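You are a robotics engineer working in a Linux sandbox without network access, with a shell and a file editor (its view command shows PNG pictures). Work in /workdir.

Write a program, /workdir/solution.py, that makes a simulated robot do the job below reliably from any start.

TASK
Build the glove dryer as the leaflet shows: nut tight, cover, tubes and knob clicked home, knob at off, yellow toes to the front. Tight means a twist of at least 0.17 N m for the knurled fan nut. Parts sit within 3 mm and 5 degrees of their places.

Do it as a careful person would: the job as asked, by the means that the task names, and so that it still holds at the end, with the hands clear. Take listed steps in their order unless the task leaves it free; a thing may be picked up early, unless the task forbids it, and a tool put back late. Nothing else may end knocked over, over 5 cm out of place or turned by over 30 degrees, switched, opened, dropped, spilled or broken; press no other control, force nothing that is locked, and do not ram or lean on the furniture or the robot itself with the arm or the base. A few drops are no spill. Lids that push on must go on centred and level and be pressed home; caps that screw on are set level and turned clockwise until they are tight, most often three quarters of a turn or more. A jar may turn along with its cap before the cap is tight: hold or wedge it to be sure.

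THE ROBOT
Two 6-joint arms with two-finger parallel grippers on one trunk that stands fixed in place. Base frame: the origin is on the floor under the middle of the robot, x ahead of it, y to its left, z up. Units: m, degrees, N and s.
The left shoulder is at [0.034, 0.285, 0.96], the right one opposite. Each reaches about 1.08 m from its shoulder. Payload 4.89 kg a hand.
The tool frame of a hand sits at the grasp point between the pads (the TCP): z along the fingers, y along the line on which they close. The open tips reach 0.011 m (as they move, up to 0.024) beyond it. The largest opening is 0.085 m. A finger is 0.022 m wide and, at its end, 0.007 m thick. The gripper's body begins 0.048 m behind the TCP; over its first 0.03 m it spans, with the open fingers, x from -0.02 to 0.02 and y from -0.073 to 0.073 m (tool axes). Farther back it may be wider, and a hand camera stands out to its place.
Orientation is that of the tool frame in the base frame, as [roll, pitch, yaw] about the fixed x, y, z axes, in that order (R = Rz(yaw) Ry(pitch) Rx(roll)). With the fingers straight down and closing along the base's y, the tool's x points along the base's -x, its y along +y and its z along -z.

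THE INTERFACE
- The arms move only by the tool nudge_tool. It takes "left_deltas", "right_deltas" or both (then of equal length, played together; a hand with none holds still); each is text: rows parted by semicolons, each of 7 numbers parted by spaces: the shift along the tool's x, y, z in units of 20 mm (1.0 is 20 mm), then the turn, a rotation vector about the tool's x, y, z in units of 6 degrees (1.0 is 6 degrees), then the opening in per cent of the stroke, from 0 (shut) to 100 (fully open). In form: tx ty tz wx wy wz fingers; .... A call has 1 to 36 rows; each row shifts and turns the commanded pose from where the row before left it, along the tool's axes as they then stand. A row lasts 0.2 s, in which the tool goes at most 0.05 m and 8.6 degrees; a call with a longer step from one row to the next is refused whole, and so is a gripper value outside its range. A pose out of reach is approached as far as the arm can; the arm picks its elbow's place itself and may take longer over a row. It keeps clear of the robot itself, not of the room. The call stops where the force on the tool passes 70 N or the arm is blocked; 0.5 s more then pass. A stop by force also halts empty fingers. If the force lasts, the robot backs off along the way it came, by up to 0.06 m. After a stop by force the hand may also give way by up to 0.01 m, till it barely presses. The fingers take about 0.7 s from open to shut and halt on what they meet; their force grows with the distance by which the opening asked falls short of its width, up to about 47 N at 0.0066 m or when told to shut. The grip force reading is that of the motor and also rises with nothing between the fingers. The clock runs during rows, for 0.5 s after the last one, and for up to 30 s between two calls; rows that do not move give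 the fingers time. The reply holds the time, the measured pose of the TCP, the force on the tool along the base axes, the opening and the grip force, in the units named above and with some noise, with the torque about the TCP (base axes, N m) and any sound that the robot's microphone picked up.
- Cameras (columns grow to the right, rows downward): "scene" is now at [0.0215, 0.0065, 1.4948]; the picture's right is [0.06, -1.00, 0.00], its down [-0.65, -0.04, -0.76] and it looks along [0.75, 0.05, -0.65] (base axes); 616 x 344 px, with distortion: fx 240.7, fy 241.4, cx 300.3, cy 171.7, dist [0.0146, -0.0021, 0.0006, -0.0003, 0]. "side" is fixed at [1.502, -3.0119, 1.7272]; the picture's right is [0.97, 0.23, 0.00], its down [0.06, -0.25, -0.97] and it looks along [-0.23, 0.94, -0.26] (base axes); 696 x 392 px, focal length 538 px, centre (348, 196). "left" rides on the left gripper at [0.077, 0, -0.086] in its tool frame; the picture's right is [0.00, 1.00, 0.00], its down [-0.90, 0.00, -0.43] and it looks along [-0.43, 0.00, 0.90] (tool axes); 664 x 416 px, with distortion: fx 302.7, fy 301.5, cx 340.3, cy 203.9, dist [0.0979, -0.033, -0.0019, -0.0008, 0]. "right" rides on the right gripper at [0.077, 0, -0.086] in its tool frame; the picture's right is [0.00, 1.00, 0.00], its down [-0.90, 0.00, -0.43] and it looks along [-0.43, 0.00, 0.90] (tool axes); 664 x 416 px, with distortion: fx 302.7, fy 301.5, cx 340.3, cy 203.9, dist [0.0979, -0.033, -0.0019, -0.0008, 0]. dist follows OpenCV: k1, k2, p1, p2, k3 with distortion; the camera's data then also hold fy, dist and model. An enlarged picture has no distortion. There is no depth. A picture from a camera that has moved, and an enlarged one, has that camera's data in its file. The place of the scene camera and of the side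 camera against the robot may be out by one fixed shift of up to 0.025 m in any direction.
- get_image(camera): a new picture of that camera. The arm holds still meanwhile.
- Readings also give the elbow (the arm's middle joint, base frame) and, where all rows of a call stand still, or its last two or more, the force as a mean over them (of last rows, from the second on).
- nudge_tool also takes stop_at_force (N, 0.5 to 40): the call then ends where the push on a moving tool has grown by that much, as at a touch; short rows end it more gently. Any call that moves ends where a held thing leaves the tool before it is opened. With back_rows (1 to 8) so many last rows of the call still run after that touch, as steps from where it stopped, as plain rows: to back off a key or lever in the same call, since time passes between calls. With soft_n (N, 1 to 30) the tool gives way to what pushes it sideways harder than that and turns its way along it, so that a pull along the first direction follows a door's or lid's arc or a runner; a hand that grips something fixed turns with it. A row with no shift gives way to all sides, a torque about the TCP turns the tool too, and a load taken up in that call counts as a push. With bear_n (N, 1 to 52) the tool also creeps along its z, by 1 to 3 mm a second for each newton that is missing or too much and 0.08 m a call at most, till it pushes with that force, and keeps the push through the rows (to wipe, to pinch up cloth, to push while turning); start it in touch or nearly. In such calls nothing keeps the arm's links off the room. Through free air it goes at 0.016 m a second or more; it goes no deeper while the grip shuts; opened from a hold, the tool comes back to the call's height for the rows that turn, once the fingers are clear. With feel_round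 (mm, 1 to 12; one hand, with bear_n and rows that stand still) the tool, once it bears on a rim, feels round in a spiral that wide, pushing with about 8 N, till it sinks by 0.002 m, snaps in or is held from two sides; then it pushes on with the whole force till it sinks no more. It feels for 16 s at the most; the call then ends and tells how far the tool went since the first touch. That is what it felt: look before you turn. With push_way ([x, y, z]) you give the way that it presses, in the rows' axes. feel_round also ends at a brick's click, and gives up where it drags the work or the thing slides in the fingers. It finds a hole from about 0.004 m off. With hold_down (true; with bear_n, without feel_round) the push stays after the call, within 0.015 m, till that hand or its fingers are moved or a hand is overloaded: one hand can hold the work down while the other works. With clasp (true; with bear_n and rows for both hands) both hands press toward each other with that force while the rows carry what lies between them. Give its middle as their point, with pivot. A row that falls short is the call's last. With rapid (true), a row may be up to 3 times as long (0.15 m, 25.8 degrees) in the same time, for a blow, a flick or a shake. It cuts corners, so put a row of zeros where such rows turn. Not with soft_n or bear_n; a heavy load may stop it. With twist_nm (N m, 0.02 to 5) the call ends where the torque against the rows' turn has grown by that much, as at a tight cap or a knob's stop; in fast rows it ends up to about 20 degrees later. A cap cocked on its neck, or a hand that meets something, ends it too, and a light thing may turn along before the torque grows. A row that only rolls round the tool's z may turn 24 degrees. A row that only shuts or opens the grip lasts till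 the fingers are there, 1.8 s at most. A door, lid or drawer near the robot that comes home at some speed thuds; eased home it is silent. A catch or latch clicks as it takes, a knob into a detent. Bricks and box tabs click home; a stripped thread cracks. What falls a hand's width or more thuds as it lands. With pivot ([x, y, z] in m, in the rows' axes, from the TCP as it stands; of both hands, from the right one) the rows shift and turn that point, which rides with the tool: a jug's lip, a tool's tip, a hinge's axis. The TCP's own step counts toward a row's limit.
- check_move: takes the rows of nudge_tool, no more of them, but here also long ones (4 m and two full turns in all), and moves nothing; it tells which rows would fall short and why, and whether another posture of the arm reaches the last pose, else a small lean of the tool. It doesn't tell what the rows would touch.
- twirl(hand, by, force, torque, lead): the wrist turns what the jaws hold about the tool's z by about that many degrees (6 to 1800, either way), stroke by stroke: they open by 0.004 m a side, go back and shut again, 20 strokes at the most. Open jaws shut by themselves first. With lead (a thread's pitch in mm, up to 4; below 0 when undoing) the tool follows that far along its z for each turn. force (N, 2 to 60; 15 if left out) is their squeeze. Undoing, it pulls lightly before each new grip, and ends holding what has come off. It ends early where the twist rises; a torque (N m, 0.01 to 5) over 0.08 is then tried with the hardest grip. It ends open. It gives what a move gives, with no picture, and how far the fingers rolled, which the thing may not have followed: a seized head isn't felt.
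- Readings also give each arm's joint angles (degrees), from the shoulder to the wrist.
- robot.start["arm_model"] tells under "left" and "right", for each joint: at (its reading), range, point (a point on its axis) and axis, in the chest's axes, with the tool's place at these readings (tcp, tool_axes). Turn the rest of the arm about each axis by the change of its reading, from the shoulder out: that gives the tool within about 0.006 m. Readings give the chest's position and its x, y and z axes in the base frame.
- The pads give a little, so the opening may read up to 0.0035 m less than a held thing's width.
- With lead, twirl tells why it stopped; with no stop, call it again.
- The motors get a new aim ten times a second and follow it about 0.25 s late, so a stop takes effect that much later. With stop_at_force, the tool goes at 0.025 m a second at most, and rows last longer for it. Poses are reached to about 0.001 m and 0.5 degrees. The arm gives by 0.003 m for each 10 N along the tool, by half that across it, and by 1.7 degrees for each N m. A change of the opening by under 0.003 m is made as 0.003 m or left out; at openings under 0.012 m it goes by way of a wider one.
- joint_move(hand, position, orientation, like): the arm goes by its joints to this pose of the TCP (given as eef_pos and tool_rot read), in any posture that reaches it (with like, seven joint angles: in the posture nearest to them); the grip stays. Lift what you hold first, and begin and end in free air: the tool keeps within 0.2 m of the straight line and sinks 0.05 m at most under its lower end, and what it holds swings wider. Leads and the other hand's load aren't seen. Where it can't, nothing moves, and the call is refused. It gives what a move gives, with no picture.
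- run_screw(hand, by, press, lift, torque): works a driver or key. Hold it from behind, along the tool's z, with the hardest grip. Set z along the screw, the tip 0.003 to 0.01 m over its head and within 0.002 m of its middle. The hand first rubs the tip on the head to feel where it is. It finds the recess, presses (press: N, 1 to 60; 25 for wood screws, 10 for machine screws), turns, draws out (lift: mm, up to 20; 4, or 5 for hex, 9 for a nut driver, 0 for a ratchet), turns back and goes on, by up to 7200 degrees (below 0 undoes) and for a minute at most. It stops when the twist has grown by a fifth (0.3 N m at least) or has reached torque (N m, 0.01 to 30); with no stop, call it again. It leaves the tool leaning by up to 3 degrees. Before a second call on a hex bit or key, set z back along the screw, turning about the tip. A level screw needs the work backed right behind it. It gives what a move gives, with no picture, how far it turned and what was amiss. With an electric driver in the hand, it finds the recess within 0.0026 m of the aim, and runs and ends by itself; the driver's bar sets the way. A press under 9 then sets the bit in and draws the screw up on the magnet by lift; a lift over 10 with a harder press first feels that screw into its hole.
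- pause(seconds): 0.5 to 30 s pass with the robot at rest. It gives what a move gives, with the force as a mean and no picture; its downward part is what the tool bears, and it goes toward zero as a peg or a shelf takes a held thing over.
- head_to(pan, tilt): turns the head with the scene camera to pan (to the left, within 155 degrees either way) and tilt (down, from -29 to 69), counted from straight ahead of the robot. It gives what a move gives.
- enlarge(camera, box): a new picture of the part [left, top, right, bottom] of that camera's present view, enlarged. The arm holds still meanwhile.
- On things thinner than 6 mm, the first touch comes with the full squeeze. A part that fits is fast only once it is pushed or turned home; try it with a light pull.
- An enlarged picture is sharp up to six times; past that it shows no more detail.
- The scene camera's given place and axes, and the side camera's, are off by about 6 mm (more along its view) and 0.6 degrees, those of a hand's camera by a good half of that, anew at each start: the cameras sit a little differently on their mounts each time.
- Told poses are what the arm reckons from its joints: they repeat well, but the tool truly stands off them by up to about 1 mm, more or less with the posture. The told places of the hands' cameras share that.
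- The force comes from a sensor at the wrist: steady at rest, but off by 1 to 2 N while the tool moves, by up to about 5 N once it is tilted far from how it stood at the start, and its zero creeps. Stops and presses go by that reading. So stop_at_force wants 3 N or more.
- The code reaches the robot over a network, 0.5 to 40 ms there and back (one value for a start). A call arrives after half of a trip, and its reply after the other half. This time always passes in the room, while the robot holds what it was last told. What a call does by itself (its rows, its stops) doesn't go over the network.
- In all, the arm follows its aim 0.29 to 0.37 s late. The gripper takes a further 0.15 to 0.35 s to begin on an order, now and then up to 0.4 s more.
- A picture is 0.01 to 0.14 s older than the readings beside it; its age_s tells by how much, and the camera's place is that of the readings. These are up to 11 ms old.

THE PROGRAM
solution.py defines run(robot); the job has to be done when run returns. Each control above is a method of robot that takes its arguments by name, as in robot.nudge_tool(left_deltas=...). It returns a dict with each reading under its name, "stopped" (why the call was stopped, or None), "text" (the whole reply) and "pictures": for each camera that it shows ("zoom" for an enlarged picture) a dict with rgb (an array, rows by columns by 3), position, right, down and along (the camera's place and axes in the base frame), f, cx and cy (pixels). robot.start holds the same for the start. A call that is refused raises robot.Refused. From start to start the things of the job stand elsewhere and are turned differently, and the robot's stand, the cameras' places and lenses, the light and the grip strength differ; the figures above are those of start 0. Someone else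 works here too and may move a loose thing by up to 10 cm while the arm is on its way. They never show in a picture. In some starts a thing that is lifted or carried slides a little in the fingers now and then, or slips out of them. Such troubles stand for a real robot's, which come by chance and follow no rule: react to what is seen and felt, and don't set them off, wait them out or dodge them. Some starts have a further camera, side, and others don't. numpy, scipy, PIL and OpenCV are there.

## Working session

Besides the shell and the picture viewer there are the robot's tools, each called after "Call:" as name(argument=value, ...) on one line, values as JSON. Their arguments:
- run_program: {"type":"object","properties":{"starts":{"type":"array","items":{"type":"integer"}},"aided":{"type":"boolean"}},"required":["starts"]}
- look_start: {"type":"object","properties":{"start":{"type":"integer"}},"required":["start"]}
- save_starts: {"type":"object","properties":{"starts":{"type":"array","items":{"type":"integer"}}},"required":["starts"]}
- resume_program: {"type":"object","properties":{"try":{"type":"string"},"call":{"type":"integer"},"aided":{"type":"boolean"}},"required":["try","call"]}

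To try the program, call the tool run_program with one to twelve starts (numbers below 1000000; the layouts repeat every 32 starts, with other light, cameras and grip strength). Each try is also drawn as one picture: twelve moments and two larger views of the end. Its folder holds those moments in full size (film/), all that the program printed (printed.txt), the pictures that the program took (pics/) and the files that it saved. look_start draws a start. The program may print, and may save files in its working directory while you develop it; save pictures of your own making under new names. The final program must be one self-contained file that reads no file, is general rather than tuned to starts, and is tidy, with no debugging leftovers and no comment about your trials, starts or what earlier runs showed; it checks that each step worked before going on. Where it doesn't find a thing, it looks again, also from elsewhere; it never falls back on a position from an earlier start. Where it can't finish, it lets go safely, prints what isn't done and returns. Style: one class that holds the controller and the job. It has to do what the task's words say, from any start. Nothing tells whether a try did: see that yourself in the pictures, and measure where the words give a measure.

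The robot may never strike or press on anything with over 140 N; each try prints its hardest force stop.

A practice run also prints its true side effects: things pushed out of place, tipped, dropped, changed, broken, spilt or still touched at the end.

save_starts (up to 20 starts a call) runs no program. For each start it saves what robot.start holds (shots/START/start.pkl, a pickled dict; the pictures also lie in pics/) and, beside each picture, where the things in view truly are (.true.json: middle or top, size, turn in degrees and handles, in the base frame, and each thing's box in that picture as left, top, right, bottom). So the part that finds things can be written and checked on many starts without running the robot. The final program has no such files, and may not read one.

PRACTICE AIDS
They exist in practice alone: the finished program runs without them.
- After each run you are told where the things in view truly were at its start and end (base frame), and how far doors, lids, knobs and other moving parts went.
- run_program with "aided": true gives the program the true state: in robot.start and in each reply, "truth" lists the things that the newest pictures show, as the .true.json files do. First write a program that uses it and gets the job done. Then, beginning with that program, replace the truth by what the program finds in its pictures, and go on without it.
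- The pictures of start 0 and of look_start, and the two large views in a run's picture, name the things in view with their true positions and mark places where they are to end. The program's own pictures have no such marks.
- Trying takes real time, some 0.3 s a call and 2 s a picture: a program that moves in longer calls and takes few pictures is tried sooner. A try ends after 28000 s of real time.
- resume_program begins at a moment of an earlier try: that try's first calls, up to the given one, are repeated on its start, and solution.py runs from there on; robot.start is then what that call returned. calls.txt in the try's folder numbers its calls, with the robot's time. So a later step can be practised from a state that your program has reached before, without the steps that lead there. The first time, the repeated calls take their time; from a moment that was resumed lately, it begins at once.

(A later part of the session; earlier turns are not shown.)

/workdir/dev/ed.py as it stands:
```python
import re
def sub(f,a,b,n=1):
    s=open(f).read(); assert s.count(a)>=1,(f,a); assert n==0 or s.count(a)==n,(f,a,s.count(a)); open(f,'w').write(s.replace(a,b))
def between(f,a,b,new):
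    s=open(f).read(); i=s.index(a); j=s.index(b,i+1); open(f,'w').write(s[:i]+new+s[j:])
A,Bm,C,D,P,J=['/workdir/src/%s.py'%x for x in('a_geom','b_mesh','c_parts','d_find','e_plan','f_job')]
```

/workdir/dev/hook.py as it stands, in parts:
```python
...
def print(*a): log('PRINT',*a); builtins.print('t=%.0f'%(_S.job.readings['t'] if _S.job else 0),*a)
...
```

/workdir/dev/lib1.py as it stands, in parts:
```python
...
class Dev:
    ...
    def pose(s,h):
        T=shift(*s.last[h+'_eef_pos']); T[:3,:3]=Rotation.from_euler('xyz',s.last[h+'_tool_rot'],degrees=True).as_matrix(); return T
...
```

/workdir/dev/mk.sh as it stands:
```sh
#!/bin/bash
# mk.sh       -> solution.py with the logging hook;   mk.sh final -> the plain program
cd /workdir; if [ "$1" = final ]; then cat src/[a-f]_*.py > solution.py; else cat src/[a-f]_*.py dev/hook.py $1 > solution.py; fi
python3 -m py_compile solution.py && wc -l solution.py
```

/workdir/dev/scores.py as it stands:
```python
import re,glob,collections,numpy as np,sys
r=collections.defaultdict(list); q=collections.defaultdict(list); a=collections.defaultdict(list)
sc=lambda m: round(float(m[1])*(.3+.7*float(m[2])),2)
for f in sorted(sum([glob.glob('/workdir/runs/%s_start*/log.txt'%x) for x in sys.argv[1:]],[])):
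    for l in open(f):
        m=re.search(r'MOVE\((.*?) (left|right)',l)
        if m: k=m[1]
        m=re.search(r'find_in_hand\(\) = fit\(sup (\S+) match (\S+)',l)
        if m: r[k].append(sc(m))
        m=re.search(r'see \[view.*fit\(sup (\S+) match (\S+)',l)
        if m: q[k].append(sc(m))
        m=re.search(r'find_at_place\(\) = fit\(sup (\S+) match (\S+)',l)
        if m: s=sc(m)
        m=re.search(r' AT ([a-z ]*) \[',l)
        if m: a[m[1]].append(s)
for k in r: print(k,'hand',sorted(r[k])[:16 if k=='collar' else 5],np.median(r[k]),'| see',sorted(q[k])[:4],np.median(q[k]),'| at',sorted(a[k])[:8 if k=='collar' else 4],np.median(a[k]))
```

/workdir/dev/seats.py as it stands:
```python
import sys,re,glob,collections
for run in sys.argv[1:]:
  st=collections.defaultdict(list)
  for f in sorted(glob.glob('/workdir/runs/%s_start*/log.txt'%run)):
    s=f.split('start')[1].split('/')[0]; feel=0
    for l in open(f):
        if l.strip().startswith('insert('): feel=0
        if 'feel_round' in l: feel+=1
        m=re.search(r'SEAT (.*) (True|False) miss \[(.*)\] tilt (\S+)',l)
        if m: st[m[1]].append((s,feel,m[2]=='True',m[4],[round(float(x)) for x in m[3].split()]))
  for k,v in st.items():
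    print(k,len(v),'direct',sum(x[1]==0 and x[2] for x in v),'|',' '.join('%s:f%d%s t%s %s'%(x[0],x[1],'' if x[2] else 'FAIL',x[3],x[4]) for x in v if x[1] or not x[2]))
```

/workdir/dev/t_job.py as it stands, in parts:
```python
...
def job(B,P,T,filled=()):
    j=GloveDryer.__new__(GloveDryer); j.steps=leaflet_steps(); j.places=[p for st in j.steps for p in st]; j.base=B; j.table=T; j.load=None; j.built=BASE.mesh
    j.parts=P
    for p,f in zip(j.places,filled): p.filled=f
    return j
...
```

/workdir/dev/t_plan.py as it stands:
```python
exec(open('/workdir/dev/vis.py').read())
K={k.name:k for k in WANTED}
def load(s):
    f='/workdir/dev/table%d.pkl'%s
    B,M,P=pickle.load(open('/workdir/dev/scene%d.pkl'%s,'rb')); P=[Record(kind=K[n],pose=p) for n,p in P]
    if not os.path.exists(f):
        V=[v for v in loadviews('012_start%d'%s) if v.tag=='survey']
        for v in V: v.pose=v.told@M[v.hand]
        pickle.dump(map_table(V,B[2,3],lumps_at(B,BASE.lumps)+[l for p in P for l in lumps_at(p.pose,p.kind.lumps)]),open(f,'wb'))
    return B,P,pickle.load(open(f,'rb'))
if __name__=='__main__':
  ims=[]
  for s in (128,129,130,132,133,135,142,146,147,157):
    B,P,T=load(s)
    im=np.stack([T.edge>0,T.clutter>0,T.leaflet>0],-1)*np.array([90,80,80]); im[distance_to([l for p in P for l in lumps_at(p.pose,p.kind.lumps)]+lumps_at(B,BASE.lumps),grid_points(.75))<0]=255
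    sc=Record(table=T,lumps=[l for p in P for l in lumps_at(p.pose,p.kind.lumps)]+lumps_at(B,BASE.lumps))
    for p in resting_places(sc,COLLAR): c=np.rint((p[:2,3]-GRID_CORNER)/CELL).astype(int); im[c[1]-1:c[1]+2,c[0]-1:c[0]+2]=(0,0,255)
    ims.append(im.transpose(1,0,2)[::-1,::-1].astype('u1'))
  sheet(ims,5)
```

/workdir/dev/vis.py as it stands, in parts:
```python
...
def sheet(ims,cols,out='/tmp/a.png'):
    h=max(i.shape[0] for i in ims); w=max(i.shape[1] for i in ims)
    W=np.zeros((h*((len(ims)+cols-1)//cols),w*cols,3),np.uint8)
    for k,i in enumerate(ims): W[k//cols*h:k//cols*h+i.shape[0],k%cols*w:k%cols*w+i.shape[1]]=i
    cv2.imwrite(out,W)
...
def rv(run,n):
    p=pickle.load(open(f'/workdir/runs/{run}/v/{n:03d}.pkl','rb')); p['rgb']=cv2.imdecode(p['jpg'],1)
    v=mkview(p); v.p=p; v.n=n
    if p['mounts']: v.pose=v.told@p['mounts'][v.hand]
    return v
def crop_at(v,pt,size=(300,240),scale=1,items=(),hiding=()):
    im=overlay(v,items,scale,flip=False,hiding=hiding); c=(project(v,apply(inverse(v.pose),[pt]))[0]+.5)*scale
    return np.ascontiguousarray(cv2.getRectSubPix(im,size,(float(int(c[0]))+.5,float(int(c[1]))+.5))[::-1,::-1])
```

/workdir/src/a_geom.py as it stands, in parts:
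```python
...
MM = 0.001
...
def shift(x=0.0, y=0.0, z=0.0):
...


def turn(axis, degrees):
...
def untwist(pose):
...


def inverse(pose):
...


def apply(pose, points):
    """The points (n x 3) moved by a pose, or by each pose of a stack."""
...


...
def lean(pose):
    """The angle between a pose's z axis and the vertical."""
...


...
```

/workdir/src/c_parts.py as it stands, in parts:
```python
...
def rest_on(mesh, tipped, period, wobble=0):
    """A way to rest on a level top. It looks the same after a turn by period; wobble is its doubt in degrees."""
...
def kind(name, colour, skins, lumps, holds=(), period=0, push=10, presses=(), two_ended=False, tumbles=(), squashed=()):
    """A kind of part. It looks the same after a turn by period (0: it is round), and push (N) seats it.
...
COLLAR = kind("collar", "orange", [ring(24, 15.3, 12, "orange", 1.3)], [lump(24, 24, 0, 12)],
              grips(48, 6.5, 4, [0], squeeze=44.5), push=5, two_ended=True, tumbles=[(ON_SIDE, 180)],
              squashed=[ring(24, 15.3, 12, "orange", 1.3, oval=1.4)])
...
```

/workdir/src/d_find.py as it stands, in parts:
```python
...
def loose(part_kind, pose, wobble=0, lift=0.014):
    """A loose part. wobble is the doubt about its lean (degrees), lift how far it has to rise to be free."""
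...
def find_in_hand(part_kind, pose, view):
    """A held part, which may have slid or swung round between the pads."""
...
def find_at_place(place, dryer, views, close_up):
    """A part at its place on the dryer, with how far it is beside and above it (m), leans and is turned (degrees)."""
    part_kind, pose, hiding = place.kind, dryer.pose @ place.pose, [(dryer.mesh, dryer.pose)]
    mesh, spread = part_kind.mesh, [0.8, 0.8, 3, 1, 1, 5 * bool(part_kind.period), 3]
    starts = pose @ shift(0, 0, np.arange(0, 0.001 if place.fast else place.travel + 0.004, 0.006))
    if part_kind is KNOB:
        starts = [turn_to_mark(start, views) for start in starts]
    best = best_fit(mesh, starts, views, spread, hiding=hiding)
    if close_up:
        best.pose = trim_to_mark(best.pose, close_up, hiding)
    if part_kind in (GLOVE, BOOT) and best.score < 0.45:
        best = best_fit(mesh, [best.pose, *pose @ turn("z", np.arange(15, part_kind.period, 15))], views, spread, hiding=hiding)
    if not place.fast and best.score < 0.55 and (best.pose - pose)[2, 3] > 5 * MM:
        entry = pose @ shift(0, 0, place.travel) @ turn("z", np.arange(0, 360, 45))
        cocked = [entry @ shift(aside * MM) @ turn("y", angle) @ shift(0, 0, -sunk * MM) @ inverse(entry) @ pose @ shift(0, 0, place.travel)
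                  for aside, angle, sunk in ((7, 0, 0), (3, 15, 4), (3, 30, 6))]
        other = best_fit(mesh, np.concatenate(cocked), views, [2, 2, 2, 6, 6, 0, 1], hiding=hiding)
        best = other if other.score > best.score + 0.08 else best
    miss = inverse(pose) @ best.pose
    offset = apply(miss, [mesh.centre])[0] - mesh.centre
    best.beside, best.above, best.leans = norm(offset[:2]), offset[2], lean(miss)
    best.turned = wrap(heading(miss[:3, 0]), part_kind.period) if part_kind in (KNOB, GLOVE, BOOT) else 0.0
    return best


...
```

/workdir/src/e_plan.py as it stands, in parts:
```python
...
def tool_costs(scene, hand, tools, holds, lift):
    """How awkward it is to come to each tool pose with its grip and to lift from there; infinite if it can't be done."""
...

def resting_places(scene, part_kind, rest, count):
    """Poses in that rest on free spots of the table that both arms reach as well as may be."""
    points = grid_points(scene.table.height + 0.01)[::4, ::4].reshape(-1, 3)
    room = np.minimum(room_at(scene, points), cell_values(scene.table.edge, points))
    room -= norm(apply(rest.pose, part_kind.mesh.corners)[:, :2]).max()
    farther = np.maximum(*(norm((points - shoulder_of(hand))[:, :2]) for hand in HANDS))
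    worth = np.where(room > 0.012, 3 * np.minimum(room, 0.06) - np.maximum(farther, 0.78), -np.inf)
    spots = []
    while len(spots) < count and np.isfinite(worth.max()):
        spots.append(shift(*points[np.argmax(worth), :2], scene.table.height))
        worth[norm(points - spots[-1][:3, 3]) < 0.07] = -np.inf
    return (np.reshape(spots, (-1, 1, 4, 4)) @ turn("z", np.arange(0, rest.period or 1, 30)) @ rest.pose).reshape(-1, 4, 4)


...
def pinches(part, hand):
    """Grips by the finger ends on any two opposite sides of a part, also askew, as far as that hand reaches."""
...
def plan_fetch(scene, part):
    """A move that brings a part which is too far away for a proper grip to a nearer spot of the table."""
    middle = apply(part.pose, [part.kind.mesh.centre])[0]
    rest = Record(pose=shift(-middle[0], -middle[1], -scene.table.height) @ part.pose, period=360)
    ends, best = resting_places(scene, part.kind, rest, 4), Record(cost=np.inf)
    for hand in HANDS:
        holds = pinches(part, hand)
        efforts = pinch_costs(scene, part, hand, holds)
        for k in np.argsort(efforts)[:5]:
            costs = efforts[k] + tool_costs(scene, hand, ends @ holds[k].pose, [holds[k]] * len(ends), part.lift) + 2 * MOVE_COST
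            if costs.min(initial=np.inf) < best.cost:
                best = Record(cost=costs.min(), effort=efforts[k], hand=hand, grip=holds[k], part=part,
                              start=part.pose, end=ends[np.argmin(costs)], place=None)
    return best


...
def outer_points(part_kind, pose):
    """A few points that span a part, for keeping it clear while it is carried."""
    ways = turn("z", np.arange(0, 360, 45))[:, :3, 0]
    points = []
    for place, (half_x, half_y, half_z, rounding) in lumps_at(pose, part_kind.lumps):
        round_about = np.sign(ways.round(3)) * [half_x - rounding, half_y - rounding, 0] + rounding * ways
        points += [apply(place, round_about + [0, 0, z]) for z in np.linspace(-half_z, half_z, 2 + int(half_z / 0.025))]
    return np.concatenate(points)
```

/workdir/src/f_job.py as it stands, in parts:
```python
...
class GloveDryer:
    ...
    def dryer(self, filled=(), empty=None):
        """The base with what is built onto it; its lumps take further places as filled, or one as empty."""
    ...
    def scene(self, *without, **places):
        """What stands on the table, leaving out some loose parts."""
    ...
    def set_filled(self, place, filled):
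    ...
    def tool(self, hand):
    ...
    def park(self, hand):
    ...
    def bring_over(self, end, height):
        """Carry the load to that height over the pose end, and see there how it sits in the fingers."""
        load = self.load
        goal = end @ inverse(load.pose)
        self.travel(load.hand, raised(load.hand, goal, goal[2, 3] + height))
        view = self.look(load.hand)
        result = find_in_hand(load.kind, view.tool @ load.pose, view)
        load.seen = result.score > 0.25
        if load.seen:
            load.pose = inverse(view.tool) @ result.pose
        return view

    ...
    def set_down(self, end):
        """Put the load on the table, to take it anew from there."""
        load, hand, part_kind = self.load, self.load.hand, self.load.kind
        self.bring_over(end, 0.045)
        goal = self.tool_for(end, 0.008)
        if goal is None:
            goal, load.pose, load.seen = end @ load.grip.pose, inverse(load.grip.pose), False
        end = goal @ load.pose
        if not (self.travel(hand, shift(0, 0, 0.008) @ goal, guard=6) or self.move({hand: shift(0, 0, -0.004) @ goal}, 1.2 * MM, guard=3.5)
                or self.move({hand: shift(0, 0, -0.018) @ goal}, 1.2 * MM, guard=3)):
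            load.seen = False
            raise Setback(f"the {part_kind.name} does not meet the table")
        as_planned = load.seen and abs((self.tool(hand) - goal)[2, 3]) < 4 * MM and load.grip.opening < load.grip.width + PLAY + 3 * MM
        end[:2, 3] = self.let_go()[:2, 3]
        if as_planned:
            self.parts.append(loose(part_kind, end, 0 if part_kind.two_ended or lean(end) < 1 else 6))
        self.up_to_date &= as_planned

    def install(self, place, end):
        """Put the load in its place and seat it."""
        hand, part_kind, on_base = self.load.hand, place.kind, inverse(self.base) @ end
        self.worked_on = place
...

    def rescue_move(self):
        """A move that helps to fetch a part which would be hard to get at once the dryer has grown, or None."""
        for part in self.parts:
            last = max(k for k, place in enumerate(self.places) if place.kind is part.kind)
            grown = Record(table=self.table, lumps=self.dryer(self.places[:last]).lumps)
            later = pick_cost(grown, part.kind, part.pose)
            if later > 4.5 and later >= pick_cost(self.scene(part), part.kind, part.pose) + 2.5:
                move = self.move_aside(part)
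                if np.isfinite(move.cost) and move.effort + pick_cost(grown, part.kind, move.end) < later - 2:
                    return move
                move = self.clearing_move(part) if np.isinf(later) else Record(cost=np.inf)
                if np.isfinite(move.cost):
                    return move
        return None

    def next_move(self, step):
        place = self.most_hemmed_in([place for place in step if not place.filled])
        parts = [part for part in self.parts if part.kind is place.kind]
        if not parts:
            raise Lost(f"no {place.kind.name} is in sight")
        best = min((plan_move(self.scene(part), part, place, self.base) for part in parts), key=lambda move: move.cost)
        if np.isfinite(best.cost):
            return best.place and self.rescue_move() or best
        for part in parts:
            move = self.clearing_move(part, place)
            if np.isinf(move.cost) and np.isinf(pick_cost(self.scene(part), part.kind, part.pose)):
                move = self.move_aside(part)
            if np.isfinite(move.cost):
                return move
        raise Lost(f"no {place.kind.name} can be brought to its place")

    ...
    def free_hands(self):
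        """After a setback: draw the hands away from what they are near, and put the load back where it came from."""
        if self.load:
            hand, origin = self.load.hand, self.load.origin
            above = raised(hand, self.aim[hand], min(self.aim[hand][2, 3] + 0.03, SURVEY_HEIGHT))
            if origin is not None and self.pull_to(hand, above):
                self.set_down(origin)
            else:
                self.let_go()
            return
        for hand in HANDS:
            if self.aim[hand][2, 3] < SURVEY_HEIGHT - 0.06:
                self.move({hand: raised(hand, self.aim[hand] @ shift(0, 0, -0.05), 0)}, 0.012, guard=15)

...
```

```bash
cd /workdir && python3 - <<'E'
exec(open('/workdir/dev/ed.py').read())
sub(J,'''    def rescue_move(self):
        """A move that helps to fetch a part which would be hard to get at once the dryer has grown, or None."""
        for part in self.parts:
''','''    def rescue_move(self, parts):
        """A move that helps to fetch a part which would be hard to get at once the dryer has grown, or None."""
        for part in parts:
''')
sub(J,"self.rescue_move() or best","self.rescue_move(part for part in self.parts if part is not best.part) or best")
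sub(J,"load.seen = result.score > 0.25\n        if load.seen:","load.seen = result.score > 0.25 or result.match > 0.8\n        if result.score > 0.3:")
sub(J,'''        if as_planned:
            self.parts.append(loose(part_kind, end, 0 if part_kind.two_ended or lean(end) < 1 else 6))
        self.up_to_date &= as_planned
''','''        self.parts.append(loose(part_kind, end, 0 if part_kind.two_ended or lean(end) < 1 else 6))
        if not as_planned:
            self.up_to_date = False
            self.park(hand)
            self.parts.pop()
''')
sub(J,'''                self.set_down(origin)
''','''                ends = np.concatenate([[origin], resting_places(self.scene(), load.kind, rest_like(load.kind, origin), 5)])
                costs = tool_costs(self.scene(), hand, ends @ load.grip.pose, [load.grip] * len(ends), 0.008)
                self.set_down(ends[np.argmin(costs + 5 * (np.arange(len(ends)) == 0))])
''')
sub(J,'''            hand, origin = self.load.hand, self.load.origin
''','''            load, hand, origin = self.load, self.load.hand, self.load.origin
''')
sub(J,"and put the load back where it came from.","and put the load on the table.")
sub(P,'''    middle = apply(part.pose, [part.kind.mesh.centre])[0]
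    rest = Record(pose=shift(-middle[0], -middle[1], -scene.table.height) @ part.pose, period=360)
    ends, best = resting_places(scene, part.kind, rest, 4), Record(cost=np.inf)''','''    ends, best = resting_places(scene, part.kind, rest_like(part.kind, part.pose), 4), Record(cost=np.inf)''')
sub(P,'''def resting_places(''','''def rest_like(part_kind, pose):
    """The way to rest that a part has at this pose."""
    return rest_on(part_kind.mesh, shift(*-pose[:3, 3]) @ pose, 360)


def resting_places(''')
sub(D,'''        entry = pose @ shift(0, 0, place.travel) @ turn("z", np.arange(0, 360, 45))
        cocked = [entry @ shift(aside * MM) @ turn("y", angle) @ shift(0, 0, -sunk * MM) @ inverse(entry) @ pose @ shift(0, 0, place.travel)
                  for aside, angle, sunk in ((7, 0, 0), (3, 15, 4), (3, 30, 6))]
''','''        ways = turn("z", np.arange(0, 360, 45))
        cocked = [pose @ ways @ shift(aside * MM, 0, place.travel - sunk * MM) @ turn("y", angle) @ inverse(ways)
                  for aside, sunk, angle in ((7, 0, 0), (3, 3, 15), (1, 5, 30))]
''')
E
sed -i 's/for l in lumps_at(p.pose,p.kind.lumps)\]),open(f/for l in lumps_at(p.pose,p.kind.lumps)],None),open(f/' dev/t_plan.py; rm -f dev/table1*.pkl
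cat > /tmp/c.py <<'E'
exec(open('/workdir/dev/t_job.py').read().rsplit("if __name__",1)[0])
ims=[]
for n in (176,177,179):
    v=rv('017_start151',n); j=job(v.p['base'],[],None,v.p['filled']); pl=[p for p in j.places if p.kind is COLLAR][1]; j.set_filled(pl,False)
    t=time.time(); r=find_at_place(pl,j.dryer(),[v],None); print(n,'%.2f beside %.1f above %.1f lean %.0f t %.1f'%(r.score,r.beside*1e3,r.above*1e3,r.leans,time.time()-t))
    ims.append(crop_at(v,r.pose[:3,3],(260,220),1.5,[(COLLAR.mesh,r.pose)],[(j.built,j.base)]))
for n in (175,181,184):
    v=rv('017_start151',n); t=time.time(); r=find_in_hand(COLLAR,v.tool@v.p['load'][1],v); print(n,'%.2f m %.2f'%(r.score,r.match),(untwist(inverse(v.tool@v.p['load'][1])@r.pose)*[1e3,1e3,1e3,1,1,1]).round(1),'t %.1f'%(time.time()-t))
    ims.append(crop_at(v,r.pose[:3,3],(260,220),1.2,[(COLLAR.mesh_in_hand,r.pose)]))
sheet(ims,3)
E
python3 /tmp/c.py
```

```text
176 0.68 beside 4.2 above 22.3 lean 35 t 0.7
177 0.49 beside 1.0 above 7.8 lean 1 t 0.6
179 0.55 beside 5.6 above 23.6 lean 25 t 0.5
175 0.58 m 0.98 [ -3.4   0.2  10.8  -0.  -17.3  -0. ] t 0.3
181 0.15 m 0.42 [-0.5 -0.  -0.8  0.   0.2  0. ] t 0.3
184 0.14 m 0.41 [-0.2 -0.2 -0.6  0.1  0.   0. ] t 0.3
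```

View /tmp/a.png

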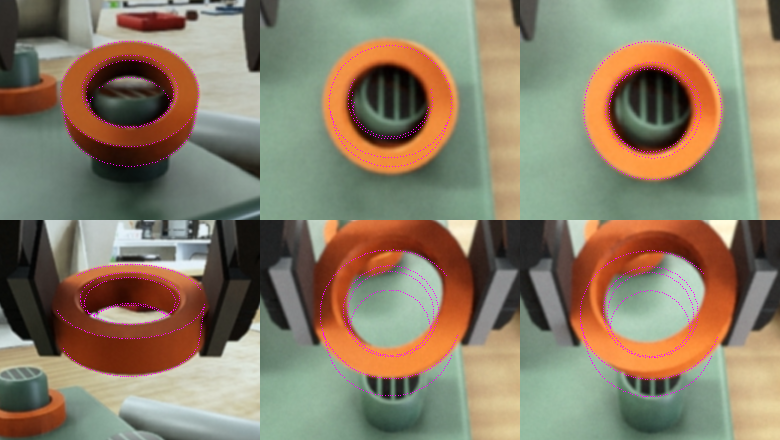

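```bash
cd /workdir && (python3 dev/t_job.py 146 135 142 132 133 157 > /tmp/o1 2>&1 & python3 dev/t_job.py 130 128 129 147 > /tmp/o2 2>&1; wait; cat /tmp/o1 /tmp/o2)
```

```text
146 moves 23 t 19 long~ w36 R0:0>0:0, boot~ w54 R45:4>45:2, cart~ w16 R20:2>20:0, long~ w36 L40:1>50:2, shor w36 L42:2>50:2, glov w54 R10:0>10:0, boot~ w43 L0:0>0:0
135 moves 24 t 19 boot~ w41 R35:2>35:1, coll~ w48 L0:0>0:0, long~ w36 L30:1>30:1, shor w36 L30:1>60:3, glov~ w17 L0:0>0:0, boot~ w43 R0:0>0:0, boot~ w41 L0:0>0:0
142 moves 21 t 15 coll~ w48 L30:1>30:1, shor_ w36 L0:0>0:0, glov w54 R30:1>30:2, glov w54 R20:0>20:0, boot~ w43 L0:0>0:0
132 moves 21 t 16 coll~ w48 L0:0>0:0, long_ w36 L20:1>20:0, shor w36 L18:0>80:5, glov w54 L30:1>30:1, boot~ w43 L0:0>0:0
133 moves 21 t 16 fan w42 L30:5>30:1, coll~ w48 L20:0>20:0, long_ w36 R15:1>0:0, glov~ w17 L0:0>0:0
157 moves 22 t 24 coll~ w48 L0:0>0:0, coll~ w48 L10:0>10:0, shor w36 R52:2>40:1, long w36 R40:3>50:2, long_ w36 R15:1>0:0, glov w44 R40:1>40:2, boot w44 R40:1>40:1, boot~ w43 L0:0>0:0
130 moves 17 t 33 shor w36 R18:3>80:5, 
  FAIL long tube site 0.0 [(array([ 1.11, -0.26]), 127, np.float64(inf))]
, boot w70 R10:0>10:0
128 moves 24 t 19 coll~ w48 L0:0>0:0, coll~ w48 L0:0>0:0, long~ w36 L40:1>50:2, shor~ w36 L0:0>0:0, glov~ w17 L10:0>10:0, boot~ w43 L0:0>0:0
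129 moves 19 t 16 glov w44 L40:1>40:1, boot~ w43 R0:0>0:0
147 moves 21 t 19 long~ w36 L30:5>60:3, shor w36 L18:0>80:5, boot~ w43 R0:0>0:0, boot~ w43 L0:0>0:0
```

```bash
cd /workdir
dev/mk.sh
```

```text
2057 solution.py
```

Call:
run_program(starts=[150,154,151,135,146,139,140,141,143,144], aided=true)

```text
start 150: the program ran to its end; ended at 1035 s after 560 calls; force stops 0; side effects: none; picture: runs/018_start150/film.png
truly, at the start (base frame, m): glove dryer base middle [0.881, -0.119, 0.787], turned -90.0 degrees; fan middle [0.852, 0.129, 0.749], turned -1.0 degrees; air filter middle [0.773, 0.375, 0.759], turned -156.0 degrees; scent cartridge middle [1.062, -0.115, 0.76], turned -141.0 degrees; seal collar middle [0.682, 0.423, 0.746], turned 74.0 degrees; boot nozzle middle [0.916, 0.474, 0.77], turned 121.0 degrees; seal collar middle [0.706, 0.173, 0.746], turned 81.0 degrees; boot nozzle middle [0.911, -0.362, 0.77], turned -138.0 degrees; seal collar middle [0.664, 0.324, 0.746], turned -32.0 degrees; glove nozzle middle [0.75, 0.282, 0.781], turned -152.0 degrees; seal collar middle [0.924, 0.186, 0.746], turned -152.0 degrees; glove nozzle middle [0.697, -0.332, 0.781], turned -94.0 degrees; knurled fan nut middle [0.727, 0.037, 0.745], turned 178.0 degrees; fan cover middle [0.707, -0.175, 0.77], turned -118.0 degrees; timer knob middle [0.663, -0.029, 0.748], turned -77.0 degrees; long air tube middle [0.936, 0.332, 0.758], turned -112.0 degrees
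truly, at the end (base frame, m): glove dryer base middle [0.881, -0.119, 0.787], turned -90.0 degrees; fan middle [0.882, -0.118, 0.814], turned -17.0 degrees; air filter middle [0.881, -0.118, 0.82], turned -161.0 degrees; scent cartridge middle [0.955, -0.118, 0.821], turned -90.0 degrees; seal collar middle [0.829, -0.01, 0.807], turned 44.0 degrees; boot nozzle middle [0.921, -0.213, 0.963], turned -90.0 degrees; seal collar middle [0.936, -0.214, 0.807], turned 52.0 degrees; boot nozzle middle [0.921, -0.024, 0.963], turned -89.0 degrees; seal collar middle [0.935, -0.024, 0.807], turned -62.0 degrees; glove nozzle middle [0.829, -0.009, 0.915], turned 90.0 degrees; seal collar middle [0.83, -0.23, 0.807], turned -123.0 degrees; glove nozzle middle [0.83, -0.229, 0.915], turned -89.0 degrees; knurled fan nut middle [0.881, -0.119, 0.828], turned -162.0 degrees; fan cover middle [0.881, -0.119, 0.832], turned -117.0 degrees; timer knob middle [0.813, -0.119, 0.809], turned -91.0 degrees; long air tube middle [0.937, -0.214, 0.883], turned -179.0 degrees
t=1026 the glove dryer is built

start 154: the program ran to its end; ended at 1102 s after 668 calls; force stops 0; side effects: none; picture: runs/018_start154/film.png
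truly, at the start (base frame, m): glove dryer base middle [0.867, -0.069, 0.787], turned -93.0 degrees; fan middle [0.665, 0.281, 0.749], turned -174.0 degrees; air filter middle [0.913, 0.516, 0.759], turned 12.0 degrees; scent cartridge middle [0.874, -0.275, 0.76], turned 11.0 degrees; seal collar middle [0.859, 0.346, 0.746], turned 81.0 degrees; boot nozzle middle [0.767, 0.439, 0.77], turned -93.0 degrees; seal collar middle [0.977, 0.236, 0.746], turned 155.0 degrees; boot nozzle middle [0.813, -0.298, 0.77], turned 5.0 degrees; seal collar middle [0.699, -0.09, 0.746], turned 49.0 degrees; glove nozzle middle [1.034, 0.026, 0.781], turned -94.0 degrees; seal collar middle [0.769, 0.363, 0.746], turned 40.0 degrees; glove nozzle middle [0.73, -0.326, 0.781], turned 127.0 degrees; knurled fan nut middle [0.698, 0.115, 0.745], turned 171.0 degrees; fan cover middle [0.688, -0.197, 0.77], turned 31.0 degrees; timer knob middle [0.68, 0.059, 0.748], turned -54.0 degrees; long air tube middle [0.999, 0.37, 0.758], turned 133.0 degrees
truly, at the end (base frame, m): glove dryer base middle [0.865, -0.069, 0.787], turned -92.0 degrees; fan middle [0.865, -0.069, 0.814], turned 139.0 degrees; air filter middle [0.866, -0.069, 0.82], turned -33.0 degrees; scent cartridge middle [0.938, -0.073, 0.821], turned 88.0 degrees; seal collar middle [0.916, -0.166, 0.807], turned 33.0 degrees; boot nozzle middle [0.909, 0.025, 0.963], turned -93.0 degrees; seal collar middle [0.809, -0.176, 0.807], turned 124.0 degrees; boot nozzle middle [0.901, -0.165, 0.963], turned -93.0 degrees; glove nozzle middle [0.819, 0.043, 0.915], turned -93.0 degrees; seal collar middle [0.819, 0.043, 0.807], turned -30.0 degrees; glove nozzle middle [0.809, -0.176, 0.915], turned -92.0 degrees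; knurled fan nut middle [0.865, -0.069, 0.828], turned 129.0 degrees; fan cover middle [0.865, -0.069, 0.832], turned 29.0 degrees; timer knob middle [0.797, -0.066, 0.809], turned -92.0 degrees; long air tube middle [0.924, 0.024, 0.883], turned 163.0 degrees; long air tube middle [0.916, -0.166, 0.883], turned -167.0 degrees
t=90 trying again, as the fingers did not close on the glove nozzle as they should
t=415 trying again, as the filter slipped out of the fingers
t=1102 the glove dryer is built

start 151: the program ran to its end; ended at 1243 s after 738 calls; force stops 0; side effects: none; picture: runs/018_start151/film.png
truly, at the start (base frame, m): glove dryer base middle [0.87, -0.175, 0.787], turned -90.0 degrees; fan middle [0.658, 0.045, 0.749], turned -162.0 degrees; air filter middle [0.698, 0.357, 0.759], turned 16.0 degrees; scent cartridge middle [0.708, -0.387, 0.76], turned 101.0 degrees; seal collar middle [0.733, 0.451, 0.746], turned 166.0 degrees; boot nozzle middle [0.885, 0.437, 0.77], turned 75.0 degrees; seal collar middle [0.793, 0.037, 0.746], turned -17.0 degrees; boot nozzle middle [1.094, -0.218, 0.77], turned -117.0 degrees; seal collar middle [0.84, 0.345, 0.746], turned -160.0 degrees; glove nozzle middle [0.799, 0.205, 0.781], turned 173.0 degrees; seal collar middle [0.71, 0.252, 0.746], turned -107.0 degrees; glove nozzle middle [0.62, -0.433, 0.781], turned 150.0 degrees; knurled fan nut middle [0.717, 0.077, 0.745], turned -41.0 degrees; fan cover middle [0.794, -0.426, 0.77], turned -167.0 degrees; timer knob middle [0.711, -0.148, 0.748], turned -42.0 degrees; long air tube middle [0.956, 0.314, 0.81], turned 167.0 degrees
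truly, at the end (base frame, m): glove dryer base middle [0.869, -0.175, 0.787], turned -90.0 degrees; fan middle [0.87, -0.175, 0.814], turned -177.0 degrees; air filter middle [0.869, -0.175, 0.82], turned 3.0 degrees; scent cartridge middle [0.942, -0.175, 0.821], turned 91.0 degrees; seal collar middle [0.925, -0.269, 0.807], turned 106.0 degrees; boot nozzle middle [0.909, -0.269, 0.963], turned -90.0 degrees; seal collar middle [0.925, -0.08, 0.807], turned 28.0 degrees; boot nozzle middle [0.909, -0.08, 0.963], turned -90.0 degrees; seal collar middle [0.817, -0.286, 0.807], turned 155.0 degrees; glove nozzle middle [0.817, -0.286, 0.915], turned 91.0 degrees; seal collar middle [0.817, -0.065, 0.807], turned -75.0 degrees; glove nozzle middle [0.817, -0.066, 0.915], turned -90.0 degrees; knurled fan nut middle [0.869, -0.175, 0.828], turned -67.0 degrees; fan cover middle [0.869, -0.175, 0.832], turned -136.0 degrees; timer knob middle [0.801, -0.175, 0.809], turned -90.0 degrees; long air tube middle [0.924, -0.08, 0.883], turned 137.0 degrees
t=390 trying again, as the filter slipped out of the fingers
t=927 trying again, as the short tube slipped out of the fingers
t=1243 the glove dryer is built

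start 135: the program ran to its end; ended at 1111 s after 600 calls; force stops 0; side effects: none; picture: runs/018_start135/film.png
truly, at the start (base frame, m): glove dryer base middle [0.871, -0.173, 0.787], turned -90.0 degrees; fan middle [0.653, 0.153, 0.749], turned -98.0 degrees; air filter middle [0.948, 0.262, 0.759], turned -170.0 degrees; scent cartridge middle [0.925, -0.405, 0.76], turned 156.0 degrees; seal collar middle [0.761, 0.293, 0.746], turned -16.0 degrees; boot nozzle middle [0.913, 0.421, 0.77], turned 68.0 degrees; seal collar middle [0.69, 0.41, 0.746], turned -151.0 degrees; boot nozzle middle [1.073, -0.18, 0.77], turned 62.0 degrees; seal collar middle [0.706, 0.066, 0.746], turned -171.0 degrees; glove nozzle middle [0.788, 0.452, 0.781], turned 91.0 degrees; seal collar middle [0.757, 0.161, 0.746], turned -44.0 degrees; glove nozzle middle [0.706, -0.448, 0.781], turned -10.0 degrees; knurled fan nut middle [0.712, -0.134, 0.745], turned -174.0 degrees; fan cover middle [0.71, -0.323, 0.77], turned 71.0 degrees; timer knob middle [0.665, -0.06, 0.748], turned 10.0 degrees; long air tube middle [1.038, 0.162, 0.81], turned 167.0 degrees
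truly, at the end (base frame, m): glove dryer base middle [0.871, -0.173, 0.787], turned -90.0 degrees; fan middle [0.872, -0.173, 0.814], turned -113.0 degrees; air filter middle [0.871, -0.173, 0.82], turned 161.0 degrees; scent cartridge middle [0.944, -0.174, 0.821], turned 92.0 degrees; seal collar middle [0.819, -0.064, 0.807], turned -45.0 degrees; boot nozzle middle [0.911, -0.268, 0.963], turned -90.0 degrees; seal collar middle [0.819, -0.283, 0.807], turned 134.0 degrees; boot nozzle middle [0.911, -0.078, 0.963], turned -90.0 degrees; seal collar middle [0.926, -0.268, 0.807], turned 162.0 degrees; glove nozzle middle [0.82, -0.283, 0.915], turned 90.0 degrees; seal collar middle [0.926, -0.078, 0.807], turned -45.0 degrees; glove nozzle middle [0.819, -0.063, 0.915], turned 90.0 degrees; knurled fan nut middle [0.871, -0.173, 0.828], turned 176.0 degrees; fan cover middle [0.871, -0.173, 0.832], turned 87.0 degrees; timer knob middle [0.803, -0.173, 0.809], turned -90.0 degrees; long air tube middle [0.926, -0.268, 0.883], turned 137.0 degrees
t=1103 the glove dryer is built

start 146: the program ran to its end; ended at 1153 s after 613 calls; force stops 0; side effects: none; picture: runs/018_start146/film.png
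truly, at the start (base frame, m): glove dryer base middle [0.867, -0.184, 0.787], turned -95.0 degrees; fan middle [0.723, 0.073, 0.749], turned 168.0 degrees; air filter middle [0.846, 0.313, 0.759], turned -131.0 degrees; scent cartridge middle [1.021, -0.144, 0.76], turned 1.0 degrees; seal collar middle [0.689, 0.355, 0.746], turned 137.0 degrees; boot nozzle middle [0.786, 0.428, 0.77], turned 127.0 degrees; seal collar middle [1.027, 0.02, 0.746], turned 64.0 degrees; boot nozzle middle [1.127, -0.297, 0.77], turned 1.0 degrees; seal collar middle [0.691, 0.171, 0.746], turned 149.0 degrees; glove nozzle middle [0.81, 0.021, 0.781], turned 12.0 degrees; seal collar middle [0.772, 0.147, 0.746], turned 24.0 degrees; glove nozzle middle [0.851, -0.418, 0.781], turned -70.0 degrees; knurled fan nut middle [0.685, -0.016, 0.745], turned -180.0 degrees; fan cover middle [0.679, -0.232, 0.77], turned -150.0 degrees; timer knob middle [0.69, -0.123, 0.748], turned -27.0 degrees; long air tube middle [1.008, 0.259, 0.758], turned 21.0 degrees
truly, at the end (base frame, m): glove dryer base middle [0.867, -0.184, 0.787], turned -95.0 degrees; fan middle [0.866, -0.184, 0.814], turned -152.0 degrees; air filter middle [0.866, -0.183, 0.82], turned -46.0 degrees; scent cartridge middle [0.94, -0.19, 0.821], turned -94.0 degrees; seal collar middle [0.824, -0.069, 0.807], turned 117.0 degrees; boot nozzle middle [0.898, -0.282, 0.963], turned -95.0 degrees; seal collar middle [0.805, -0.289, 0.807], turned 88.0 degrees; boot nozzle middle [0.914, -0.092, 0.963], turned -97.0 degrees; seal collar middle [0.929, -0.094, 0.807], turned 144.0 degrees; glove nozzle middle [0.805, -0.289, 0.915], turned 85.0 degrees; seal collar middle [0.913, -0.283, 0.807], turned -21.0 degrees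; glove nozzle middle [0.825, -0.07, 0.915], turned -95.0 degrees; knurled fan nut middle [0.867, -0.184, 0.828], turned -152.0 degrees; fan cover middle [0.867, -0.184, 0.832], turned -140.0 degrees; timer knob middle [0.799, -0.178, 0.809], turned -93.0 degrees; long air tube middle [0.913, -0.283, 0.883], turned 129.0 degrees
t=95 trying again, as the boot nozzle lies otherwise than it seemed
t=104 trying again, as the boot nozzle lies otherwise than it seemed
t=1144 the glove dryer is built

start 139: the program ran to its end; ended at 211 s after 309 calls; force stops 0; side effects: none; picture: runs/018_start139/film.png
truly, at the start (base frame, m): glove dryer base middle [0.854, -0.208, 0.787], turned -91.0 degrees; fan middle [1.002, -0.086, 0.749], turned 23.0 degrees; air filter middle [0.873, 0.296, 0.759], turned -17.0 degrees; scent cartridge middle [0.873, 0.01, 0.76], turned 62.0 degrees; seal collar middle [0.673, 0.189, 0.746], turned -177.0 degrees; boot nozzle middle [0.696, 0.445, 0.77], turned -134.0 degrees; seal collar middle [1.077, 0.407, 0.746], turned 159.0 degrees; boot nozzle middle [0.839, -0.408, 0.77], turned -83.0 degrees; seal collar middle [0.749, 0.344, 0.746], turned -44.0 degrees; glove nozzle middle [0.803, 0.103, 0.781], turned 43.0 degrees; seal collar middle [0.679, 0.087, 0.746], turned 173.0 degrees; glove nozzle middle [0.714, -0.446, 0.781], turned -109.0 degrees; knurled fan nut middle [0.748, 0.017, 0.745], turned -28.0 degrees; fan cover middle [0.681, -0.257, 0.77], turned -171.0 degrees; timer knob middle [0.705, -0.09, 0.748], turned -48.0 degrees; long air tube middle [0.976, 0.221, 0.758], turned -166.0 degrees
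truly, at the end (base frame, m): glove dryer base middle [0.854, -0.208, 0.787], turned -91.0 degrees; fan middle [1.002, -0.086, 0.749], turned 23.0 degrees; air filter middle [0.873, 0.296, 0.759], turned -17.0 degrees; scent cartridge middle [0.873, 0.01, 0.76], turned 62.0 degrees; seal collar middle [0.673, 0.189, 0.746], turned -177.0 degrees; boot nozzle middle [0.696, 0.445, 0.77], turned -134.0 degrees; seal collar middle [1.077, 0.407, 0.746], turned 159.0 degrees; boot nozzle middle [0.839, -0.408, 0.77], turned -83.0 degrees; seal collar middle [0.749, 0.344, 0.746], turned -44.0 degrees; glove nozzle middle [0.803, 0.103, 0.781], turned 43.0 degrees; seal collar middle [0.679, 0.087, 0.746], turned 173.0 degrees; glove nozzle middle [0.714, -0.446, 0.781], turned -109.0 degrees; knurled fan nut middle [0.748, 0.017, 0.745], turned -28.0 degrees; fan cover middle [0.681, -0.257, 0.77], turned -171.0 degrees; timer knob middle [0.705, -0.09, 0.748], turned -48.0 degrees; long air tube middle [0.976, 0.221, 0.758], turned -166.0 degrees
t=46 trying again, as no fan can be brought to its place
t=89 trying again, as no fan can be brought to its place
t=111 trying again, as no fan can be brought to its place
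t=138 trying again, as no fan can be brought to its place
t=162 trying again, as no fan can be brought to its place
t=185 trying again, as no fan can be brought to its place
t=211 trying again, as no fan can be brought to its place
t=211 stopped, as DEV: enough sweeps; not done: fan, fan nut, filter, cover, knob, cartridge, collar, collar, collar, collar, short tube, short tube, long tube, long tube, glove nozzle, glove nozzle, boot nozzle, boot nozzle

start 140: the program ran to its end; ended at 1067 s after 608 calls; force stops 0; side effects: none; picture: runs/018_start140/film.png
truly, at the start (base frame, m): glove dryer base middle [0.895, -0.173, 0.787], turned -90.0 degrees; fan middle [0.701, 0.037, 0.749], turned 162.0 degrees; air filter middle [0.696, 0.119, 0.759], turned -92.0 degrees; scent cartridge middle [0.739, -0.32, 0.76], turned -4.0 degrees; seal collar middle [0.704, 0.315, 0.746], turned 0.0 degrees; boot nozzle middle [0.889, 0.405, 0.77], turned -102.0 degrees; seal collar middle [0.779, 0.13, 0.746], turned -126.0 degrees; boot nozzle middle [0.91, -0.391, 0.77], turned -161.0 degrees; seal collar middle [0.675, 0.413, 0.746], turned 0.0 degrees; glove nozzle middle [0.78, 0.367, 0.781], turned -20.0 degrees; seal collar middle [0.856, 0.122, 0.746], turned -171.0 degrees; glove nozzle middle [0.697, -0.422, 0.781], turned -96.0 degrees; knurled fan nut middle [0.808, 0.035, 0.745], turned 176.0 degrees; fan cover middle [0.719, -0.256, 0.77], turned -84.0 degrees; timer knob middle [0.696, -0.081, 0.748], turned 59.0 degrees; long air tube middle [0.882, 0.312, 0.81], turned -158.0 degrees
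truly, at the end (base frame, m): glove dryer base middle [0.894, -0.173, 0.787], turned -90.0 degrees; fan middle [0.894, -0.173, 0.814], turned 131.0 degrees; air filter middle [0.895, -0.172, 0.82], turned -107.0 degrees; scent cartridge middle [0.967, -0.174, 0.821], turned -90.0 degrees; seal collar middle [0.843, -0.283, 0.807], turned -60.0 degrees; boot nozzle middle [0.934, -0.078, 0.963], turned -90.0 degrees; seal collar middle [0.949, -0.079, 0.807], turned -143.0 degrees; boot nozzle middle [0.934, -0.267, 0.963], turned -90.0 degrees; seal collar middle [0.842, -0.063, 0.807], turned 91.0 degrees; glove nozzle middle [0.842, -0.283, 0.915], turned 91.0 degrees; seal collar middle [0.95, -0.268, 0.807], turned -154.0 degrees; glove nozzle middle [0.843, -0.063, 0.915], turned 91.0 degrees; fan cover middle [0.894, -0.173, 0.832], turned -70.0 degrees; timer knob middle [0.826, -0.173, 0.809], turned -90.0 degrees; long air tube middle [0.949, -0.268, 0.883], turned 157.0 degrees; long air tube middle [0.949, -0.078, 0.883], turned -139.0 degrees
t=519 trying again, as the collar slipped out of the fingers
t=1058 the glove dryer is built

start 141: the program ran to its end; ended at 544 s after 400 calls; force stops 0; side effects: dryer cover on the floor; picture: runs/018_start141/film.png
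truly, at the start (base frame, m): glove dryer base middle [0.887, -0.152, 0.787], turned -89.0 degrees; fan middle [0.958, 0.134, 0.749], turned 41.0 degrees; air filter middle [0.712, 0.424, 0.759], turned 81.0 degrees; scent cartridge middle [0.644, -0.07, 0.76], turned -170.0 degrees; seal collar middle [0.778, 0.157, 0.746], turned 160.0 degrees; boot nozzle middle [0.948, 0.388, 0.77], turned 142.0 degrees; seal collar middle [0.718, 0.276, 0.746], turned -51.0 degrees; boot nozzle middle [0.834, -0.407, 0.77], turned -6.0 degrees; seal collar middle [0.822, 0.336, 0.746], turned 3.0 degrees; glove nozzle middle [0.855, 0.071, 0.781], turned 81.0 degrees; seal collar middle [0.659, 0.001, 0.746], turned 12.0 degrees; glove nozzle middle [0.726, -0.386, 0.781], turned 100.0 degrees; knurled fan nut middle [0.716, 0.004, 0.745], turned 180.0 degrees; fan cover middle [0.72, -0.279, 0.77], turned -168.0 degrees; timer knob middle [0.707, -0.125, 0.748], turned -45.0 degrees; long air tube middle [0.939, 0.286, 0.81], turned 165.0 degrees
truly, at the end (base frame, m): glove dryer base middle [0.887, -0.152, 0.787], turned -89.0 degrees; fan middle [0.887, -0.153, 0.814], turned 27.0 degrees; air filter middle [0.887, -0.152, 0.82], turned 37.0 degrees; scent cartridge middle [0.644, -0.07, 0.76], turned -170.0 degrees; seal collar middle [0.778, 0.157, 0.746], turned 160.0 degrees; boot nozzle middle [0.948, 0.388, 0.77], turned 142.0 degrees; seal collar middle [0.718, 0.276, 0.746], turned -51.0 degrees; boot nozzle middle [0.834, -0.407, 0.77], turned -6.0 degrees; seal collar middle [0.822, 0.336, 0.746], turned 3.0 degrees; glove nozzle middle [0.855, 0.071, 0.781], turned 81.0 degrees; seal collar middle [0.659, 0.001, 0.746], turned 12.0 degrees; glove nozzle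 middle [0.726, -0.386, 0.781], turned 100.0 degrees; knurled fan nut middle [0.887, -0.152, 0.828], turned 153.0 degrees; fan cover middle [0.555, 1.058, 0.031], turned -79.0 degrees; timer knob middle [0.707, -0.125, 0.748], turned -45.0 degrees; long air tube middle [0.939, 0.286, 0.81], turned 165.0 degrees
t=350 trying again, as the cover slipped out of the fingers
t=424 trying again, as the cover slipped out of the fingers
t=494 trying again, as no cover is in sight
t=543 stopped, as DEV: enough sweeps; not done: cover, knob, cartridge, collar, collar, collar, collar, short tube, short tube, long tube, long tube, glove nozzle, glove nozzle, boot nozzle, boot nozzle

start 143: the program ran to its end; ended at 1021 s after 541 calls; force stops 0; side effects: none; picture: runs/018_start143/film.png
truly, at the start (base frame, m): glove dryer base middle [0.88, -0.178, 0.787], turned -91.0 degrees; fan middle [0.653, 0.301, 0.749], turned -108.0 degrees; air filter middle [0.953, 0.403, 0.759], turned -155.0 degrees; scent cartridge middle [0.66, -0.165, 0.76], turned -67.0 degrees; seal collar middle [0.724, 0.279, 0.746], turned 101.0 degrees; boot nozzle middle [0.809, 0.387, 0.77], turned -45.0 degrees; seal collar middle [0.731, 0.143, 0.746], turned 124.0 degrees; boot nozzle middle [0.669, -0.432, 0.77], turned -144.0 degrees; seal collar middle [0.679, 0.38, 0.746], turned -12.0 degrees; glove nozzle middle [1.009, 0.135, 0.781], turned 173.0 degrees; seal collar middle [0.866, 0.134, 0.746], turned -1.0 degrees; glove nozzle middle [0.866, -0.429, 0.781], turned 129.0 degrees; knurled fan nut middle [0.759, 0.013, 0.745], turned -130.0 degrees; fan cover middle [0.707, -0.297, 0.77], turned -162.0 degrees; timer knob middle [0.666, -0.1, 0.748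], turned -30.0 degrees; long air tube middle [1.016, 0.264, 0.758], turned 34.0 degrees
truly, at the end (base frame, m): glove dryer base middle [0.88, -0.178, 0.787], turned -91.0 degrees; fan middle [0.88, -0.178, 0.814], turned -138.0 degrees; air filter middle [0.88, -0.178, 0.82], turned 130.0 degrees; scent cartridge middle [0.953, -0.178, 0.821], turned -91.0 degrees; seal collar middle [0.83, -0.067, 0.807], turned 72.0 degrees; boot nozzle middle [0.917, -0.274, 0.963], turned -91.0 degrees; seal collar middle [0.936, -0.084, 0.807], turned 123.0 degrees; boot nozzle middle [0.921, -0.084, 0.963], turned -91.0 degrees; seal collar middle [0.826, -0.286, 0.807], turned 62.0 degrees; glove nozzle middle [0.826, -0.287, 0.915], turned -90.0 degrees; seal collar middle [0.934, -0.274, 0.807], turned 12.0 degrees; glove nozzle middle [0.83, -0.067, 0.915], turned -91.0 degrees; fan cover middle [0.88, -0.178, 0.832], turned -148.0 degrees; timer knob middle [0.812, -0.177, 0.809], turned -91.0 degrees; long air tube middle [0.933, -0.274, 0.883], turned -1.0 degrees; long air tube middle [0.936, -0.084, 0.883], turned -150.0 degrees
t=1021 the glove dryer is built

start 144: the program ran to its end; ended at 1077 s after 596 calls; force stops 0; side effects: none; picture: runs/018_start144/film.png
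truly, at the start (base frame, m): glove dryer base middle [0.898, -0.163, 0.787], turned -91.0 degrees; fan middle [0.894, 0.228, 0.749], turned -139.0 degrees; air filter middle [0.724, 0.178, 0.759], turned -63.0 degrees; scent cartridge middle [0.728, -0.169, 0.76], turned -102.0 degrees; seal collar middle [0.784, 0.262, 0.746], turned -79.0 degrees; boot nozzle middle [1.066, 0.428, 0.77], turned -150.0 degrees; seal collar middle [0.699, 0.273, 0.746], turned 141.0 degrees; boot nozzle middle [0.837, -0.423, 0.77], turned -123.0 degrees; seal collar middle [0.715, 0.404, 0.746], turned 31.0 degrees; glove nozzle middle [0.978, 0.219, 0.781], turned -158.0 degrees; seal collar middle [0.651, 0.055, 0.746], turned -6.0 degrees; glove nozzle middle [0.707, -0.401, 0.781], turned -156.0 degrees; knurled fan nut middle [0.765, 0.047, 0.745], turned 176.0 degrees; fan cover middle [0.712, -0.247, 0.77], turned -176.0 degrees; timer knob middle [0.749, -0.007, 0.748], turned -53.0 degrees; long air tube middle [0.878, 0.342, 0.758], turned 96.0 degrees
truly, at the end (base frame, m): glove dryer base middle [0.898, -0.163, 0.787], turned -91.0 degrees; fan middle [0.899, -0.162, 0.814], turned -95.0 degrees; air filter middle [0.899, -0.162, 0.82], turned -80.0 degrees; scent cartridge middle [0.971, -0.163, 0.821], turned -91.0 degrees; seal collar middle [0.848, -0.051, 0.807], turned -92.0 degrees; boot nozzle middle [0.936, -0.258, 0.963], turned -91.0 degrees; seal collar middle [0.951, -0.259, 0.807], turned 96.0 degrees; boot nozzle middle [0.94, -0.069, 0.963], turned -91.0 degrees; seal collar middle [0.844, -0.272, 0.807], turned -31.0 degrees; glove nozzle middle [0.844, -0.272, 0.915], turned -91.0 degrees; seal collar middle [0.955, -0.069, 0.807], turned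 -22.0 degrees; glove nozzle middle [0.848, -0.052, 0.915], turned -91.0 degrees; knurled fan nut middle [0.898, -0.163, 0.828], turned -176.0 degrees; fan cover middle [0.898, -0.163, 0.832], turned -161.0 degrees; timer knob middle [0.83, -0.161, 0.809], turned -91.0 degrees; long air tube middle [0.951, -0.259, 0.883], turned 169.0 degrees
t=895 trying again, as the fingers did not close on the boot nozzle as they should
t=1068 the glove dryer is built
```

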